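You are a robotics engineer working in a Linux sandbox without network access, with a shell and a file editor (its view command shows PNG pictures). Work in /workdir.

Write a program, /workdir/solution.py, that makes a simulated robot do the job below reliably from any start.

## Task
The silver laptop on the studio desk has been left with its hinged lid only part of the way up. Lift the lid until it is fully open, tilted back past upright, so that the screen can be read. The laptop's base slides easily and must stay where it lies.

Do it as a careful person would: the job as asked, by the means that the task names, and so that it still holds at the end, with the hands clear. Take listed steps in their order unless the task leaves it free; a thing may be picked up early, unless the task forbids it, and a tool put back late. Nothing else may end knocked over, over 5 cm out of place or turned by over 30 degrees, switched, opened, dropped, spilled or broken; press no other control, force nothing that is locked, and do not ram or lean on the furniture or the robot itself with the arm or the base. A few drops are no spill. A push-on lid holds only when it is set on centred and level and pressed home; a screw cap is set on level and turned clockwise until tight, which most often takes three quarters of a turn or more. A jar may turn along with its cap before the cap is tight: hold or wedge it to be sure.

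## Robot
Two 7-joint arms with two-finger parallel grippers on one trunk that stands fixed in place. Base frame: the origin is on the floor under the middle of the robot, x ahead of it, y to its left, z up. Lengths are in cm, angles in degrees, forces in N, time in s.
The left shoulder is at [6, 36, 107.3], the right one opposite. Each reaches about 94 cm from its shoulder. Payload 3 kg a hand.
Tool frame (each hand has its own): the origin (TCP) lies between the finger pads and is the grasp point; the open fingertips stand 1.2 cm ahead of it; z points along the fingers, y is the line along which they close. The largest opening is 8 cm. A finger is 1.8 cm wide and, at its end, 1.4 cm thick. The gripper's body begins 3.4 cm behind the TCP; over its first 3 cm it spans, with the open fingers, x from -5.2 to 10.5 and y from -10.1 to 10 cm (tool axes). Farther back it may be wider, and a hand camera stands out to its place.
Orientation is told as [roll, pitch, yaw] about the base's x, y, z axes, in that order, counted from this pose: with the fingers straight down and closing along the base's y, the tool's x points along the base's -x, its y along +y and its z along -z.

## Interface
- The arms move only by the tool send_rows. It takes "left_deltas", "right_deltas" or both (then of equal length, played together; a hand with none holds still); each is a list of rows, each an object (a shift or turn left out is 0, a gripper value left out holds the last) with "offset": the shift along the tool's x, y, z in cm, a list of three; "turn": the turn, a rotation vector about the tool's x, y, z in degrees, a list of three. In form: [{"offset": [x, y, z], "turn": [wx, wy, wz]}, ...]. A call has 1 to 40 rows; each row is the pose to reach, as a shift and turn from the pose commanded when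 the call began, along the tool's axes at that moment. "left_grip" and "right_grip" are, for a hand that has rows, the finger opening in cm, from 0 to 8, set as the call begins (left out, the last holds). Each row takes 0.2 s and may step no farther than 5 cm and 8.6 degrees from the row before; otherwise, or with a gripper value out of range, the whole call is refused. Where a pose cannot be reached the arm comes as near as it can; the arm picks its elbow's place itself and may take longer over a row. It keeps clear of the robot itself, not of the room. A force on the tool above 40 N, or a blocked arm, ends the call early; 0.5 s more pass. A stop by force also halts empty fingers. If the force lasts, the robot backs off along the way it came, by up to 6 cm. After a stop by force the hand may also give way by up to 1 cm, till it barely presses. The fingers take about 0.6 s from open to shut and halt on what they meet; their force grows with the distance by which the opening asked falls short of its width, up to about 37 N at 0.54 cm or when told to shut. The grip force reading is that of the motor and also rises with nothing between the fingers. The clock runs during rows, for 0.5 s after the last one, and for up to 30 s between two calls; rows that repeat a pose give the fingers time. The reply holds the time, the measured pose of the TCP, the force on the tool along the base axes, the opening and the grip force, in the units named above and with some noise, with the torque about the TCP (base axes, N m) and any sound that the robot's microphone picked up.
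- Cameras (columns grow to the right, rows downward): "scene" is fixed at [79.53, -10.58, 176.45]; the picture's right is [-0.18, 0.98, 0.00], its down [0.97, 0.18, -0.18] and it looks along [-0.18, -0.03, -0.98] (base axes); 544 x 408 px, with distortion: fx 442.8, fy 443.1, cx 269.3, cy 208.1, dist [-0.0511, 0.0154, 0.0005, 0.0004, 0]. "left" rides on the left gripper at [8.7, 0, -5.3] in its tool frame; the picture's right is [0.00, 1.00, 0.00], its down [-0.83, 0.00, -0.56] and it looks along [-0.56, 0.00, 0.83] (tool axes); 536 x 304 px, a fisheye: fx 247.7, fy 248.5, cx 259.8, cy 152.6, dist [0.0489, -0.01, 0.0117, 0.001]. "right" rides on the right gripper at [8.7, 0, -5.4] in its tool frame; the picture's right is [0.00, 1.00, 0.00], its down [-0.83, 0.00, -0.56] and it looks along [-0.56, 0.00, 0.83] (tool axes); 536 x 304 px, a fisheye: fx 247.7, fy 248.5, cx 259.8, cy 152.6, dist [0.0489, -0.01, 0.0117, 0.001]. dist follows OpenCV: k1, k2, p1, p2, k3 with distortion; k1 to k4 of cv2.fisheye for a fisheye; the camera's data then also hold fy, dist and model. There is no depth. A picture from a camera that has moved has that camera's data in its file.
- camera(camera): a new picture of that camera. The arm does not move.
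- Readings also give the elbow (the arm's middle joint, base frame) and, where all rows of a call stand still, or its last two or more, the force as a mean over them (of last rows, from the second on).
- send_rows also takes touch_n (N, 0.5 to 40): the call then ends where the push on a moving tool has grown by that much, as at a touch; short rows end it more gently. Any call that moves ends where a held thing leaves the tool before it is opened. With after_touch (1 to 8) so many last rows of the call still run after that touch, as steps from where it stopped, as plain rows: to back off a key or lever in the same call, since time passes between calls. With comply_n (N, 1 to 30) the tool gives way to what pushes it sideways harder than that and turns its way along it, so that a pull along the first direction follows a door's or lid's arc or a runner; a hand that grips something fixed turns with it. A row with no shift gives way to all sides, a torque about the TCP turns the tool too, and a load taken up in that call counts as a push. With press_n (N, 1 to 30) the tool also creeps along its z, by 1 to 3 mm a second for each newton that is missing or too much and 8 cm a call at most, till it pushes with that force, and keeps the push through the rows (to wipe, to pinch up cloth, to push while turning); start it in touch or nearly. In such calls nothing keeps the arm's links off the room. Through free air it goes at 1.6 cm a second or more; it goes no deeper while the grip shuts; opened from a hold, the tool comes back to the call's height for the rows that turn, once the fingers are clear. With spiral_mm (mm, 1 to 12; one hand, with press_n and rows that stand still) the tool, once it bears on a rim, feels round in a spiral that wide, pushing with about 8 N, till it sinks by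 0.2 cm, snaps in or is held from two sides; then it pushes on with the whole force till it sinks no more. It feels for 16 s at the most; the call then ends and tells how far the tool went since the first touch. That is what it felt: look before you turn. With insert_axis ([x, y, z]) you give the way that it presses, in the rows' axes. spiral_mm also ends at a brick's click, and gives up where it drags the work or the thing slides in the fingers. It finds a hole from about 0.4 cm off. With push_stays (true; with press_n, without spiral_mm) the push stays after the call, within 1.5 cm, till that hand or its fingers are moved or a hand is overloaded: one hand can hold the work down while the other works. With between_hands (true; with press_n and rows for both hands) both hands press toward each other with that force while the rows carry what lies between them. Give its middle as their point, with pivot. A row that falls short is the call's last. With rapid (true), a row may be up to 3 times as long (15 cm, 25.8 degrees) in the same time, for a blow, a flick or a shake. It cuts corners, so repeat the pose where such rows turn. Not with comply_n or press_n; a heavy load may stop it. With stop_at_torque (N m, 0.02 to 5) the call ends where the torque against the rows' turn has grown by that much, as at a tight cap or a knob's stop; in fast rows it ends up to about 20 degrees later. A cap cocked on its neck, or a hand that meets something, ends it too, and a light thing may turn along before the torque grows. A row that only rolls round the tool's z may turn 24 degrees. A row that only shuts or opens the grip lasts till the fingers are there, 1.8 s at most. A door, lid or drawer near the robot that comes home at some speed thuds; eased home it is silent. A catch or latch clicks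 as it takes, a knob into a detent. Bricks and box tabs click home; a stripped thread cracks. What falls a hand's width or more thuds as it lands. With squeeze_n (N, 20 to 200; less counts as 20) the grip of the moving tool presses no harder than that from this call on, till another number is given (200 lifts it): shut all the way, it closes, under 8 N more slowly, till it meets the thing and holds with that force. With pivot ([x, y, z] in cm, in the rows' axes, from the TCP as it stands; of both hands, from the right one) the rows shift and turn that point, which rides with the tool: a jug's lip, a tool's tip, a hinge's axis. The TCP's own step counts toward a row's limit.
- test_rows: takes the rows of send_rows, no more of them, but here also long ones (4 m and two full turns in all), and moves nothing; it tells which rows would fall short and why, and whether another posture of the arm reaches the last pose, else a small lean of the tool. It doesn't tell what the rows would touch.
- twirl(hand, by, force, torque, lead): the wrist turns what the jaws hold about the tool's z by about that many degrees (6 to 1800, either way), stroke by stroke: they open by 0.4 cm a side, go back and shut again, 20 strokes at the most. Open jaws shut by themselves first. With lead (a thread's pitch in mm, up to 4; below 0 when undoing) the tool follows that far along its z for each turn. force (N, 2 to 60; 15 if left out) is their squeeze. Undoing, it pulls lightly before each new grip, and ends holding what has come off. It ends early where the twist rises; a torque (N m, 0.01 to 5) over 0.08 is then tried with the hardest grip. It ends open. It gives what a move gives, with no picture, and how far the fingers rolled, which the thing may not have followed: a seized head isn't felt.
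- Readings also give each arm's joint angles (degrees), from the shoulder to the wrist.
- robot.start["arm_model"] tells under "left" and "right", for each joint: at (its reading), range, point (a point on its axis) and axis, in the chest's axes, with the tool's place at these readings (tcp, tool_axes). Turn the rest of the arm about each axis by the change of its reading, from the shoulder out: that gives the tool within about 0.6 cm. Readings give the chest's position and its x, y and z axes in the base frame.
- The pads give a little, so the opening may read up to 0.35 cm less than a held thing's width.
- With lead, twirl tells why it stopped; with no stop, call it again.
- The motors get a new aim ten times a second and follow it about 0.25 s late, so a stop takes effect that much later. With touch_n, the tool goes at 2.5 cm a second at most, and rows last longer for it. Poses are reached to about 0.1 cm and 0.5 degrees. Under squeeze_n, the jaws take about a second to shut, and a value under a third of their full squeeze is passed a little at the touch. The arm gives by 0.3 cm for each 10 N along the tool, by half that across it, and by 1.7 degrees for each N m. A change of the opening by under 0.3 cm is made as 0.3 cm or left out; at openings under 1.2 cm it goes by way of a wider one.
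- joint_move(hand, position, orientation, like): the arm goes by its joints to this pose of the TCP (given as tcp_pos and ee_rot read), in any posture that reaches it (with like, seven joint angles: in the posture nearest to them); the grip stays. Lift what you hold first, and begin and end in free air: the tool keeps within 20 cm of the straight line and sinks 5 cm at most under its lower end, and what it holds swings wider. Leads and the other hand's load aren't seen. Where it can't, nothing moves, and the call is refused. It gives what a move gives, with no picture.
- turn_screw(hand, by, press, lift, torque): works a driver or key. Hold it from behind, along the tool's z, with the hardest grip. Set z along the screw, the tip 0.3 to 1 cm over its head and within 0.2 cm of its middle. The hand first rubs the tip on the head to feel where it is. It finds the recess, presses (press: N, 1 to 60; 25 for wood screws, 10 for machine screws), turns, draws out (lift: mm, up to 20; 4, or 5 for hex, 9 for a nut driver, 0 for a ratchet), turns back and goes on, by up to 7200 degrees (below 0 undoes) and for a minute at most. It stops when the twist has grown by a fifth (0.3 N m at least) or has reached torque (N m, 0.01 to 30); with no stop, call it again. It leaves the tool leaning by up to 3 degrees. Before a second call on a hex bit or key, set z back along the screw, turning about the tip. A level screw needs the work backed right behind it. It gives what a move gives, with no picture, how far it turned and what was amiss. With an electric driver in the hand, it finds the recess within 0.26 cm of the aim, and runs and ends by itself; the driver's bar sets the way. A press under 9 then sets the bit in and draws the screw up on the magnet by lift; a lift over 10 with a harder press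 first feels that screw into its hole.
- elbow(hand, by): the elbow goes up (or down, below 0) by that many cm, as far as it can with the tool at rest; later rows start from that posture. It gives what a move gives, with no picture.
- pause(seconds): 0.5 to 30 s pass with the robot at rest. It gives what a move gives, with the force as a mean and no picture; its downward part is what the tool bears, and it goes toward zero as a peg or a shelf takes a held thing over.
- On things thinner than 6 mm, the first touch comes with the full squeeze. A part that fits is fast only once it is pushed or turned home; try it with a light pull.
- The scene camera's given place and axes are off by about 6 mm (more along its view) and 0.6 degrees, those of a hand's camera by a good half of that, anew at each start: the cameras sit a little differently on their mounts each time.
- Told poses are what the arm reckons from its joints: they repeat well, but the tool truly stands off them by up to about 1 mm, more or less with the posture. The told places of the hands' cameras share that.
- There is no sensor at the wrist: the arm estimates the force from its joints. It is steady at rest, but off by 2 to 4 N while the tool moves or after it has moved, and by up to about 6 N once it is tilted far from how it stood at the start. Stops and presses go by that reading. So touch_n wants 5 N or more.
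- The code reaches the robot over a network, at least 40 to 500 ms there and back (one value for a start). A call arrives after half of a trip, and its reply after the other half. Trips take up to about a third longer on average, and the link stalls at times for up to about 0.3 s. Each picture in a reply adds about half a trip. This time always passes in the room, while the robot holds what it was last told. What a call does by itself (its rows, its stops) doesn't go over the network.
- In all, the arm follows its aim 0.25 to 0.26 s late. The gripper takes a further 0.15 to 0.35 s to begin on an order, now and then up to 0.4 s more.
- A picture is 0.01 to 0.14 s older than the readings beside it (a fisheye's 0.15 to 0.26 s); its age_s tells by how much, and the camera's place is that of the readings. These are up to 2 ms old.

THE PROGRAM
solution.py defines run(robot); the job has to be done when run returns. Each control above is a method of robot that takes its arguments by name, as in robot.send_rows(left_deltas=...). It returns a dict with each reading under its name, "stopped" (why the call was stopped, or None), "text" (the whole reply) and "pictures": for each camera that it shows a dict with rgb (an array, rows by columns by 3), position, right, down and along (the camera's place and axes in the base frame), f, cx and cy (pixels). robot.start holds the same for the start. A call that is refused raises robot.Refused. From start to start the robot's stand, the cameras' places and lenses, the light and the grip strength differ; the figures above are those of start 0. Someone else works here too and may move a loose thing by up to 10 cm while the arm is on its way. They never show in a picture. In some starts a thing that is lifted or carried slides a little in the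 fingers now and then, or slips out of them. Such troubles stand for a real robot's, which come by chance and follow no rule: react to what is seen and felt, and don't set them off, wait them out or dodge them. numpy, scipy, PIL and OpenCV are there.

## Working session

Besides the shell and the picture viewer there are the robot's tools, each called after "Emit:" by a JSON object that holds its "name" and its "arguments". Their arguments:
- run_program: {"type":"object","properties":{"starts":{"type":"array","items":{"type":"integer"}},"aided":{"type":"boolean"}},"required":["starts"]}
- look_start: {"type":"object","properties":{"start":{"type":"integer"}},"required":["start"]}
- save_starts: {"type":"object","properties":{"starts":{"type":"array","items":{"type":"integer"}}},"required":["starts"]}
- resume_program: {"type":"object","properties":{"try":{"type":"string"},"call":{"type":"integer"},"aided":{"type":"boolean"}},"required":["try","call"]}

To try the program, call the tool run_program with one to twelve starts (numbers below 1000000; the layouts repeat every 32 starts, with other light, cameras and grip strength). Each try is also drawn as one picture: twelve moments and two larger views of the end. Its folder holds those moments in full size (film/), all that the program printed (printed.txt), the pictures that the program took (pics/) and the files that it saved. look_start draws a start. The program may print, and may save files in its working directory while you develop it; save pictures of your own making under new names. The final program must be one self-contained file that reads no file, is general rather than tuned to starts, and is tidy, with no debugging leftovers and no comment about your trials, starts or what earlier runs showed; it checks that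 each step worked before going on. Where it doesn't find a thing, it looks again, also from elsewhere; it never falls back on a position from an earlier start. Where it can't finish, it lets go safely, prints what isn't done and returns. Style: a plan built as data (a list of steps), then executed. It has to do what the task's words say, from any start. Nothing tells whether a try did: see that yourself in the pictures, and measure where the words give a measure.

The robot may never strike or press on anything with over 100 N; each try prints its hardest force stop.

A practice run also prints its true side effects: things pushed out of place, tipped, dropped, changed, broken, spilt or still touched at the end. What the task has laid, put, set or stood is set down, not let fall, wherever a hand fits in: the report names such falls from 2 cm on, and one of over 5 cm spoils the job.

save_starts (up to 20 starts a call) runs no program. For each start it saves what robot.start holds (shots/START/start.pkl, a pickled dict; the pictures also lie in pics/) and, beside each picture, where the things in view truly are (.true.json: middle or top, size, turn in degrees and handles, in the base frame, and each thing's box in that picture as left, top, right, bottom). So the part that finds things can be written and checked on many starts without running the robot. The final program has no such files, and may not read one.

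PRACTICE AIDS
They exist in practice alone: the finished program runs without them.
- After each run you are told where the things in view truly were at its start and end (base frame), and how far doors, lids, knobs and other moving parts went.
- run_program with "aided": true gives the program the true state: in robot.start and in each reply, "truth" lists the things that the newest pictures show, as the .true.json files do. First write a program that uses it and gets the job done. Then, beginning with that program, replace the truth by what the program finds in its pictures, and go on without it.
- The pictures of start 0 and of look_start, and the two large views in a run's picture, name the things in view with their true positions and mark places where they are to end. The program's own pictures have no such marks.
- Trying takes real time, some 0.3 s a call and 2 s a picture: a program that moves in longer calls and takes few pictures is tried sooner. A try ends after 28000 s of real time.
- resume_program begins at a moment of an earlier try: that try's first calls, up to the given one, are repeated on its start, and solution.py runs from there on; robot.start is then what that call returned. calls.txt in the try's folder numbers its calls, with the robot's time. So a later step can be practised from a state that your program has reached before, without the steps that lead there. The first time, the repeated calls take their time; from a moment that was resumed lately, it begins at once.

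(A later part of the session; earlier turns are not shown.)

Emit:
{"name": "run_program", "arguments": {"starts": [0,1,2,3,4,5], "aided": true}}

```text
start 0: the program ran to its end; ended at 23 s after 10 calls; force stops 0; side effects: laptop lid is still touched; picture: runs/008_start0/film.png
truly, at the start (base frame, cm): laptop lid middle [73.9, -2.0, 83.3], turned to 34.0 degrees (shut 0.0, open 110.0)
truly, at the end (base frame, cm): laptop lid middle [80.5, -1.9, 87.2], turned to 69.4 degrees (shut 0.0, open 110.0); laptop middle [73.8, -1.0, 76.5], turned -97.0 degrees; equaliser bypass switch middle [97.6, 3.8, 82.0], turned to -0.0 degrees (shut 0.0, open 50.0); equaliser bass knob middle [96.5, -2.1, 82.1], turned to 135.0 degrees (shut 0.0, open 270.0); transport bounce button middle [93.9, 18.0, 78.1], slid to -0.0 (shut 0.0, open 0.3); equaliser body knob middle [94.8, -7.6, 82.1], turned to 135.0 degrees (shut 0.0, open 270.0); transport record button middle [97.2, 16.7, 78.7], slid to -0.0 (shut 0.0, open 0.3); transport click button middle [94.9, 20.4, 78.1], slid to -0.0 (shut 0.0, open 0.3); computer mouse middle [75.5, 30.5, 77.3], turned -125.0 degrees; equaliser bite knob middle [93.1, -13.2, 82.1], turned to 135.0 degrees (shut 0.0, open 270.0); transport play button middle [98.2, 19.1, 78.7], slid to -0.0 (shut 0.0, open 0.3); transport mark button middle [95.9, 22.9, 78.1], slid to -0.0 (shut 0.0, open 0.3); transport keypad middle [97.0, 21.0, 77.4], turned -112.0 degrees; compressor threshold knob middle [103.4, -6.3, 86.6], turned to 0.0 degrees (shut 0.0, open 270.0); transport stop button middle [99.2, 21.5, 78.7], slid to -0.0 (shut 0.0, open 0.3); transport loop button middle [96.9, 25.3, 78.1], slid to -0.0 (shut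 0.0, open 0.3)
truly, parts that move: laptop lid turns from 0 (shut) to 110 (open) degrees: 34 at the start, 33.9 to 69.4 on the way, 69.4 at the end; transport bounce button slides from 0 (shut) to 3 (open) mm: -0 at the start, -0 to -0 on the way, -0 at the end; equaliser body knob turns from 0 (shut) to 270 (open) degrees: 135 at the start, 135 to 135 on the way, 135 at the end; equaliser bass knob turns from 0 (shut) to 270 (open) degrees: 135 at the start, 135 to 135 on the way, 135 at the end; transport click button slides from 0 (shut) to 3 (open) mm: -0 at the start, -0 to -0 on the way, -0 at the end; equaliser bypass switch turns from 0 (shut) to 50 (open) degrees: -0 at the start, -0 to -0 on the way, -0 at the end; equaliser bite knob turns from 0 (shut) to 270 (open) degrees: 135 at the start, 135 to 135 on the way, 135 at the end; transport record button slides from 0 (shut) to 3 (open) mm: -0 at the start, -0 to -0 on the way, -0 at the end
left 9 0
33 37.9 [82.8, -2.1, 77.4] [0.01, 1.0, -0.01] [-0.1, 5.3, -4.5] [56, 41, -43, 118, -52, -26, 67]
39 42.5 [82.9, -2.1, 77.4] [0.02, 1.0, -0.01] [2.2, 2.3, -2.1] [54, 39, -42, 117, -54, -24, 67]
45 46.5 [83.0, -2.1, 77.4] [0.03, 1.0, -0.01] [0.1, 3.7, -2.4] [54, 39, -42, 116, -53, -24, 67]
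51 50.6 [83.1, -2.2, 77.3] [0.06, 1.0, 0.0] [-1.1, 0.3, -3.3] [52, 39, -41, 113, -54, -24, 66]
57 56.0 [83.3, -2.2, 77.3] [0.07, 1.0, 0.0] [0.3, 2.0, -6.2] [49, 39, -39, 110, -54, -24, 67]
63 61.0 [83.5, -2.2, 77.3] [0.08, 1.0, 0.0] [-0.1, 1.7, -4.9] [47, 40, -38, 107, -55, -24, 67]
69 65.1 [83.8, -2.3, 77.3] [0.1, 0.99, 0.0] [-1.8, 5.0, -4.9] [44, 41, -36, 104, -55, -23, 67]
75 69.4 [84.2, -2.4, 77.3] [0.13, 0.99, 0.0] [-0.5, 0.8, -1.9] [41, 43, -34, 99, -55, -23, 67]

start 1: the program ran to its end; ended at 21 s after 10 calls; force stops 0; side effects: laptop lid is still touched; picture: runs/008_start1/film.png
truly, at the start (base frame, cm): laptop lid middle [78.9, 3.0, 83.3], turned to 34.0 degrees (shut 0.0, open 110.0)
truly, at the end (base frame, cm): laptop lid middle [85.4, 3.1, 87.2], turned to 69.0 degrees (shut 0.0, open 110.0); laptop middle [78.7, 4.0, 76.5], turned -97.0 degrees; equaliser bass knob middle [101.5, 2.9, 82.1], turned to 135.0 degrees (shut 0.0, open 270.0); transport bounce button middle [98.9, 23.0, 78.1], slid to -0.0 (shut 0.0, open 0.3); equaliser body knob middle [99.8, -2.6, 82.1], turned to 135.0 degrees (shut 0.0, open 270.0); transport record button middle [102.2, 21.7, 78.7], slid to -0.0 (shut 0.0, open 0.3); transport click button middle [99.9, 25.4, 78.1], slid to -0.0 (shut 0.0, open 0.3); computer mouse middle [80.5, 35.5, 77.3], turned -125.0 degrees; equaliser bite knob middle [98.1, -8.2, 82.1], turned to 135.0 degrees (shut 0.0, open 270.0); transport play button middle [103.2, 24.1, 78.7], slid to -0.0 (shut 0.0, open 0.3); transport mark button middle [100.9, 27.9, 78.1], slid to -0.0 (shut 0.0, open 0.3); compressor bypass switch middle [109.3, 4.2, 86.4], turned to -0.0 degrees (shut 0.0, open 50.0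); transport keypad middle [102.0, 26.0, 77.4], turned -112.0 degrees; compressor threshold knob middle [108.4, -1.3, 86.6], turned to 0.0 degrees (shut 0.0, open 270.0); transport stop button middle [104.2, 26.5, 78.7], slid to -0.0 (shut 0.0, open 0.3); transport loop button middle [101.9, 30.3, 78.1], slid to -0.0 (shut 0.0, open 0.3)
truly, parts that move: laptop lid turns from 0 (shut) to 110 (open) degrees: 34 at the start, 33.7 to 69 on the way, 69 at the end; transport bounce button slides from 0 (shut) to 3 (open) mm: -0 at the start, -0 to -0 on the way, -0 at the end; equaliser body knob turns from 0 (shut) to 270 (open) degrees: 135 at the start, 135 to 135 on the way, 135 at the end; equaliser bass knob turns from 0 (shut) to 270 (open) degrees: 135 at the start, 135 to 135 on the way, 135 at the end; transport click button slides from 0 (shut) to 3 (open) mm: -0 at the start, -0 to -0 on the way, -0 at the end; equaliser bite knob turns from 0 (shut) to 270 (open) degrees: 135 at the start, 135 to 135 on the way, 135 at the end; transport record button slides from 0 (shut) to 3 (open) mm: -0 at the start, -0 to -0 on the way, -0 at the end; transport mark button slides from 0 (shut) to 3 (open) mm: -0 at the start, -0 to -0 on the way, -0 at the end
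left 9 0
33 37.6 [87.8, 2.9, 77.5] [0.01, 1.0, -0.01] [-5.3, 0.5, -1.6] [21, 35, -5, 119, -20, -17, 17]
39 42.0 [88.0, 2.9, 77.4] [0.02, 1.0, -0.01] [-1.6, -0.5, -0.8] [20, 34, -4, 118, -20, -16, 16]
45 46.1 [88.1, 2.9, 77.4] [0.03, 1.0, -0.01] [-5.6, 0.7, -3.8] [17, 34, -2, 116, -21, -16, 16]
51 50.5 [88.1, 2.8, 77.3] [0.06, 1.0, 0.0] [-4.4, 0.2, -6.6] [17, 35, -2, 114, -21, -16, 16]
57 56.2 [88.3, 2.8, 77.3] [0.07, 1.0, 0.0] [-4.5, -1.6, -6.6] [15, 36, -1, 110, -21, -15, 16]
63 60.9 [88.4, 2.8, 77.3] [0.08, 1.0, 0.0] [-5.3, -2.1, -5.6] [14, 37, 1, 108, -22, -16, 16]
69 65.2 [88.8, 2.7, 77.3] [0.11, 0.99, 0.0] [-4.7, -0.9, -4.2] [11, 39, 4, 103, -23, -15, 15]
75 69.0 [89.2, 2.7, 77.3] [0.13, 0.99, 0.0] [-5.7, -1.8, -2.0] [11, 41, 3, 100, -22, -15, 15]

start 2: the program ran to its end; ended at 20 s after 10 calls; force stops 0; side effects: laptop lid is still touched; picture: runs/008_start2/film.png
truly, at the start (base frame, cm): laptop lid middle [78.9, -2.0, 83.3], turned to 34.0 degrees (shut 0.0, open 110.0)
truly, at the end (base frame, cm): laptop lid middle [85.3, -1.9, 87.4], turned to 73.8 degrees (shut 0.0, open 110.0); laptop middle [77.7, -1.5, 76.5], turned -93.0 degrees; equaliser bass knob middle [101.5, -2.1, 82.1], turned to 135.0 degrees (shut 0.0, open 270.0); transport bounce button middle [98.9, 18.0, 78.1], slid to -0.0 (shut 0.0, open 0.3); equaliser body knob middle [99.8, -7.6, 82.1], turned to 135.0 degrees (shut 0.0, open 270.0); transport record button middle [102.2, 16.7, 78.7], slid to -0.0 (shut 0.0, open 0.3); transport click button middle [99.9, 20.4, 78.1], slid to -0.0 (shut 0.0, open 0.3); computer mouse middle [80.5, 30.5, 77.3], turned -125.0 degrees; equaliser bite knob middle [98.1, -13.2, 82.1], turned to 135.0 degrees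 (shut 0.0, open 270.0); transport mark button middle [100.9, 22.9, 78.1], slid to -0.0 (shut 0.0, open 0.3); transport keypad middle [102.0, 21.0, 77.4], turned -112.0 degrees; compressor threshold knob middle [108.4, -6.3, 86.6], turned to 0.0 degrees (shut 0.0, open 270.0); transport loop button middle [101.9, 25.3, 78.1], slid to -0.0 (shut 0.0, open 0.3); compressor ratio dial middle [106.6, -12.0, 86.6], turned to 0.0 degrees (shut 0.0, open 180.0); equaliser air knob middle [96.4, -18.7, 82.1], turned to 135.0 degrees (shut 0.0, open 270.0); compressor attack dial middle [104.9, -17.8, 86.6], turned to 0.0 degrees (shut 0.0, open 180.0)
truly, parts that move: laptop lid turns from 0 (shut) to 110 (open) degrees: 34 at the start, 33.6 to 73.8 on the way, 73.8 at the end; transport bounce button slides from 0 (shut) to 3 (open) mm: -0 at the start, -0 to -0 on the way, -0 at the end; equaliser body knob turns from 0 (shut) to 270 (open) degrees: 135 at the start, 135 to 135 on the way, 135 at the end; equaliser bass knob turns from 0 (shut) to 270 (open) degrees: 135 at the start, 135 to 135 on the way, 135 at the end; transport click button slides from 0 (shut) to 3 (open) mm: -0 at the start, -0 to -0 on the way, -0 at the end; equaliser bite knob turns from 0 (shut) to 270 (open) degrees: 135 at the start, 135 to 135 on the way, 135 at the end; transport record button slides from 0 (shut) to 3 (open) mm: -0 at the start, -0 to -0 on the way, -0 at the end; transport mark button slides from 0 (shut) to 3 (open) mm: -0 at the start, -0 to -0 on the way, -0 at the end
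left 9 4
33 37.2 [87.9, -2.1, 77.4] [0.02, 1.0, -0.01] [1.1, -1.2, -3.1] [32, 38, -15, 113, -36, -15, 40]
39 40.7 [88.0, -2.1, 77.4] [0.03, 1.0, -0.01] [-0.4, -1.1, -4.9] [32, 36, -16, 113, -36, -15, 39]
45 45.4 [88.0, -2.0, 77.4] [0.03, 1.0, 0.0] [1.8, -3.3, -6.8] [30, 36, -14, 111, -36, -14, 39]
51 51.2 [88.0, -2.0, 77.4] [0.03, 1.0, 0.0] [1.7, -1.4, -9.4] [29, 35, -14, 110, -36, -14, 39]
57 57.0 [88.0, -2.0, 77.4] [0.04, 1.0, 0.0] [0.5, -3.2, -7.8] [27, 35, -12, 107, -37, -13, 38]
63 63.0 [88.0, -2.1, 77.3] [0.05, 1.0, 0.0] [-1.7, -3.5, -3.1] [23, 36, -8, 104, -38, -12, 37]
69 68.4 [88.2, -2.1, 77.3] [0.06, 1.0, 0.0] [0.0, -4.0, -5.1] [22, 38, -8, 100, -37, -12, 37]
75 73.8 [88.2, -2.1, 77.3] [0.06, 1.0, 0.0] [-2.6, -3.0, -2.9] [18, 41, -3, 95, -38, -11, 35]

start 3: the program ran to its end; ended at 21 s after 10 calls; force stops 0; side effects: laptop lid is still touched; picture: runs/008_start3/film.png
truly, at the start (base frame, cm): laptop lid middle [73.9, -2.0, 83.3], turned to 34.0 degrees (shut 0.0, open 110.0); computer mouse middle [75.5, 30.5, 77.3], turned -125.0 degrees; laptop middle [72.2, -2.0, 76.6], turned -90.0 degrees
truly, at the end (base frame, cm): laptop lid middle [80.4, -2.0, 87.7], turned to 77.2 degrees (shut 0.0, open 110.0); equaliser air knob middle [91.4, -18.8, 82.1], turned to 135.0 degrees (shut 0.0, open 270.0); equaliser bite knob middle [93.1, -13.2, 82.1], turned to 135.0 degrees (shut 0.0, open 270.0); laptop middle [72.2, -2.0, 76.6], turned -90.0 degrees; equaliser body knob middle [94.8, -7.7, 82.1], turned to 135.0 degrees (shut 0.0, open 270.0); compressor makeup knob middle [98.1, -23.5, 86.6], turned to 0.0 degrees (shut 0.0, open 270.0); compressor attack dial middle [99.9, -17.8, 86.6], turned to 0.0 degrees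 (shut 0.0, open 180.0); compressor ratio dial middle [101.6, -12.1, 86.6], turned to 0.0 degrees (shut 0.0, open 180.0); equaliser bass knob middle [96.5, -2.1, 82.1], turned to 135.0 degrees (shut 0.0, open 270.0); compressor threshold knob middle [103.4, -6.3, 86.6], turned to 0.0 degrees (shut 0.0, open 270.0); equaliser bypass switch middle [97.6, 3.8, 82.0], turned to -0.0 degrees (shut 0.0, open 50.0); compressor bypass switch middle [104.3, -0.9, 86.4], turned to -0.0 degrees (shut 0.0, open 50.0); computer mouse middle [75.5, 30.5, 77.3], turned -125.0 degrees; transport bounce button middle [93.9, 18.0, 78.1], slid to -0.0 (shut 0.0, open 0.3); transport record button middle [97.2, 16.7, 78.7], slid to -0.0 (shut 0.0, open 0.3); transport click button middle [94.9, 20.4, 78.1], slid to -0.0 (shut 0.0, open 0.3)
truly, parts that move: laptop lid turns from 0 (shut) to 110 (open) degrees: 34 at the start, 34 to 77.2 on the way, 77.2 at the end; equaliser air knob turns from 0 (shut) to 270 (open) degrees: 135 at the start, 135 to 135 on the way, 135 at the end; equaliser bite knob turns from 0 (shut) to 270 (open) degrees: 135 at the start, 135 to 135 on the way, 135 at the end; equaliser body knob turns from 0 (shut) to 270 (open) degrees: 135 at the start, 135 to 135 on the way, 135 at the end; compressor makeup knob turns from 0 (shut) to 270 (open) degrees: 0 at the start, 0 to 0 on the way, 0 at the end; equaliser bass knob turns from 0 (shut) to 270 (open) degrees: 135 at the start, 135 to 135 on the way, 135 at the end; compressor attack dial turns from 0 (shut) to 180 (open) degrees: 0 at the start, 0 to 0 on the way, 0 at the end; compressor ratio dial turns from 0 (shut) to 180 (open) degrees: 0 at the start, 0 to 0 on the way, 0 at the end
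right 13 0
33 37.1 [82.7, -2.1, 77.5] [0.0, 1.0, -0.01] [-1.1, 0.7, -1.4] [24, 30, -11, 131, -22, -24, 18]
39 42.4 [82.7, -2.1, 77.5] [0.0, 1.0, -0.01] [-2.2, -1.3, -4.2] [22, 28, -10, 130, -23, -23, 19]
45 47.6 [82.7, -2.1, 77.5] [0.0, 1.0, -0.01] [-2.4, 2.7, -1.0] [21, 28, -9, 128, -24, -23, 19]
51 52.8 [82.7, -2.1, 77.5] [0.0, 1.0, -0.01] [-2.5, 1.2, -1.1] [19, 28, -7, 125, -26, -22, 20]
57 58.7 [82.7, -2.1, 77.5] [0.0, 1.0, -0.01] [-2.2, 1.4, -3.5] [18, 29, -7, 123, -26, -22, 20]
63 65.1 [82.7, -2.1, 77.5] [0.0, 1.0, -0.01] [-3.4, 2.3, -2.1] [16, 30, -5, 120, -27, -22, 20]
69 70.8 [82.7, -2.1, 77.5] [0.0, 1.0, -0.01] [-3.3, 0.6, -2.0] [14, 32, -4, 116, -28, -22, 20]
75 77.2 [82.7, -2.1, 77.5] [0.0, 1.0, -0.01] [-4.1, 1.0, -1.2] [13, 34, -3, 113, -28, -22, 21]

start 4: the program ran to its end; ended at 20 s after 10 calls; force stops 1, the hardest at 40 N; side effects: laptop lid is still touched; picture: runs/008_start4/film.png
truly, at the start (base frame, cm): laptop lid middle [78.9, 3.0, 83.3], turned to 34.0 degrees (shut 0.0, open 110.0); computer mouse middle [80.5, 35.5, 77.3], turned -125.0 degrees
truly, at the end (base frame, cm): laptop lid middle [85.3, 3.0, 87.7], turned to 76.6 degrees (shut 0.0, open 110.0); equaliser air knob middle [96.4, -13.8, 82.1], turned to 135.0 degrees (shut 0.0, open 270.0); laptop middle [77.2, 3.0, 76.6], turned -90.0 degrees; equaliser bite knob middle [98.1, -8.2, 82.1], turned to 135.0 degrees (shut 0.0, open 270.0); equaliser body knob middle [99.8, -2.7, 82.1], turned to 135.0 degrees (shut 0.0, open 270.0); equaliser bass knob middle [101.5, 2.9, 82.1], turned to 135.0 degrees (shut 0.0, open 270.0); compressor attack dial middle [104.9, -12.8, 86.6], turned to 0.0 degrees (shut 0.0, open 180.0); compressor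 makeup knob middle [103.1, -18.5, 86.6], turned to 0.0 degrees (shut 0.0, open 270.0); compressor ratio dial middle [106.6, -7.1, 86.6], turned to 0.0 degrees (shut 0.0, open 180.0); equaliser bypass switch middle [102.6, 8.8, 82.0], turned to -0.0 degrees (shut 0.0, open 50.0); transport bounce button middle [98.9, 23.0, 78.1], slid to -0.0 (shut 0.0, open 0.3); transport record button middle [102.2, 21.7, 78.7], slid to -0.0 (shut 0.0, open 0.3); transport click button middle [99.9, 25.4, 78.1], slid to -0.0 (shut 0.0, open 0.3); transport play button middle [103.2, 24.1, 78.7], slid to -0.0 (shut 0.0, open 0.3); transport keypad middle [102.0, 26.0, 77.4], turned -112.0 degrees; transport mark button middle [100.9, 27.8, 78.1], slid to -0.0 (shut 0.0, open 0.3)
truly, parts that move: laptop lid turns from 0 (shut) to 110 (open) degrees: 34 at the start, 34 to 76.6 on the way, 76.6 at the end; equaliser air knob turns from 0 (shut) to 270 (open) degrees: 135 at the start, 135 to 135 on the way, 135 at the end; equaliser bite knob turns from 0 (shut) to 270 (open) degrees: 135 at the start, 135 to 135 on the way, 135 at the end; equaliser body knob turns from 0 (shut) to 270 (open) degrees: 135 at the start, 135 to 135 on the way, 135 at the end; equaliser bass knob turns from 0 (shut) to 270 (open) degrees: 135 at the start, 135 to 135 on the way, 135 at the end; compressor makeup knob turns from 0 (shut) to 270 (open) degrees: 0 at the start, 0 to 0 on the way, 0 at the end; compressor attack dial turns from 0 (shut) to 180 (open) degrees: 0 at the start, 0 to 0 on the way, 0 at the end; equaliser bypass switch turns from 0 (shut) to 50 (open) degrees: -0 at the start, -0 to -0 on the way, -0 at the end
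right 9 -4
33 35.9 [87.7, 2.9, 77.5] [0.0, 1.0, -0.01] [-7.0, 0.4, -1.7] [38, 38, -22, 113, -45, -16, 52]
39 42.9 [87.7, 2.9, 77.5] [0.0, 1.0, -0.01] [-7.7, -2.3, -0.5] [33, 38, -18, 109, -46, -14, 51]
45 48.0 [87.7, 2.9, 77.5] [0.0, 1.0, -0.01] [-5.9, -1.0, 1.3] [33, 38, -18, 107, -46, -14, 50]
51 53.3 [87.7, 2.9, 77.5] [0.0, 1.0, -0.01] [-12.5, -2.8, 8.9] [31, 39, -16, 104, -46, -14, 50]
57 56.2 [87.7, 2.9, 77.5] [0.0, 1.0, -0.01] [-2.5, 2.3, 1.0] [28, 39, -14, 102, -47, -12, 50]
63 64.4 [87.7, 3.0, 77.5] [0.0, 1.0, -0.01] [-11.5, -2.5, 10.0] [27, 42, -14, 98, -46, -13, 48]
69 71.0 [87.7, 3.0, 77.5] [0.0, 1.0, -0.01] [-6.3, -1.4, -0.3] [21, 45, -8, 92, -47, -13, 47]
75 76.6 [87.7, 3.0, 77.5] [0.0, 1.0, -0.01] [-5.6, -1.4, -2.2] [20, 47, -8, 89, -47, -13, 46]

start 5: the program ran to its end; ended at 21 s after 10 calls; force stops 1, the hardest at 40 N; side effects: laptop lid is still touched; picture: runs/008_start5/film.png
truly, at the start (base frame, cm): laptop lid middle [78.9, -2.0, 83.3], turned to 34.0 degrees (shut 0.0, open 110.0)
truly, at the end (base frame, cm): laptop lid middle [85.3, -2.0, 87.7], turned to 77.0 degrees (shut 0.0, open 110.0); equaliser air knob middle [96.4, -18.7, 82.1], turned to 135.0 degrees (shut 0.0, open 270.0); equaliser bite knob middle [98.1, -13.2, 82.1], turned to 135.0 degrees (shut 0.0, open 270.0); laptop middle [77.2, -2.0, 76.6], turned -90.0 degrees; equaliser body knob middle [99.8, -7.6, 82.1], turned to 135.0 degrees (shut 0.0, open 270.0); compressor attack dial middle [104.9, -17.8, 86.6], turned to 0.0 degrees (shut 0.0, open 180.0); equaliser bass knob middle [101.5, -2.1, 82.1], turned to 135.0 degrees (shut 0.0, open 270.0); compressor makeup knob middle [103.1, -23.5, 86.6], turned to 0.0 degrees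 (shut 0.0, open 270.0); compressor ratio dial middle [106.6, -12.0, 86.6], turned to 0.0 degrees (shut 0.0, open 180.0); compressor threshold knob middle [108.4, -6.3, 86.6], turned to 0.0 degrees (shut 0.0, open 270.0); equaliser bypass switch middle [102.6, 3.8, 82.0], turned to -0.0 degrees (shut 0.0, open 50.0); compressor bypass switch middle [109.3, -0.8, 86.4], turned to -0.0 degrees (shut 0.0, open 50.0); transport keypad middle [102.0, 21.0, 77.4], turned -112.0 degrees
truly, parts that move: laptop lid turns from 0 (shut) to 110 (open) degrees: 34 at the start, 33.7 to 77 on the way, 77 at the end; equaliser air knob turns from 0 (shut) to 270 (open) degrees: 135 at the start, 135 to 135 on the way, 135 at the end; equaliser bite knob turns from 0 (shut) to 270 (open) degrees: 135 at the start, 135 to 135 on the way, 135 at the end; equaliser body knob turns from 0 (shut) to 270 (open) degrees: 135 at the start, 135 to 135 on the way, 135 at the end; equaliser bass knob turns from 0 (shut) to 270 (open) degrees: 135 at the start, 135 to 135 on the way, 135 at the end; compressor makeup knob turns from 0 (shut) to 270 (open) degrees: 0 at the start, 0 to 0 on the way, 0 at the end; compressor attack dial turns from 0 (shut) to 180 (open) degrees: 0 at the start, 0 to 0 on the way, 0 at the end; equaliser bypass switch turns from 0 (shut) to 50 (open) degrees: -0 at the start, -0 to -0 on the way, -0 at the end
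right 9 4
33 37.9 [87.7, -2.0, 77.5] [0.0, 1.0, -0.01] [-1.0, 1.9, -4.7] [26, 36, -12, 117, -35, -18, 34]
39 42.3 [87.7, -2.0, 77.5] [0.0, 1.0, -0.01] [-1.1, 3.7, -3.3] [26, 34, -12, 117, -35, -17, 34]
45 46.9 [87.7, -2.0, 77.5] [0.0, 1.0, -0.01] [-4.0, 2.1, -5.0] [25, 34, -12, 115, -35, -17, 34]
51 52.8 [87.7, -2.0, 77.5] [0.0, 1.0, -0.01] [-0.5, 2.7, -6.5] [21, 33, -9, 113, -37, -15, 34]
57 58.9 [87.7, -2.0, 77.5] [0.0, 1.0, -0.01] [-1.5, 4.0, -6.7] [19, 34, -7, 110, -38, -15, 34]
63 64.6 [87.7, -2.0, 77.5] [0.0, 1.0, -0.01] [-2.1, 3.6, -8.0] [18, 34, -6, 107, -38, -15, 33]
69 71.1 [87.7, -2.0, 77.5] [0.0, 1.0, -0.01] [-4.2, 4.3, -4.7] [15, 37, -3, 103, -38, -14, 33]
75 77.0 [87.7, -2.0, 77.5] [0.0, 1.0, -0.01] [-3.3, 2.5, -2.3] [12, 39, 0, 98, -39, -13, 32]
```

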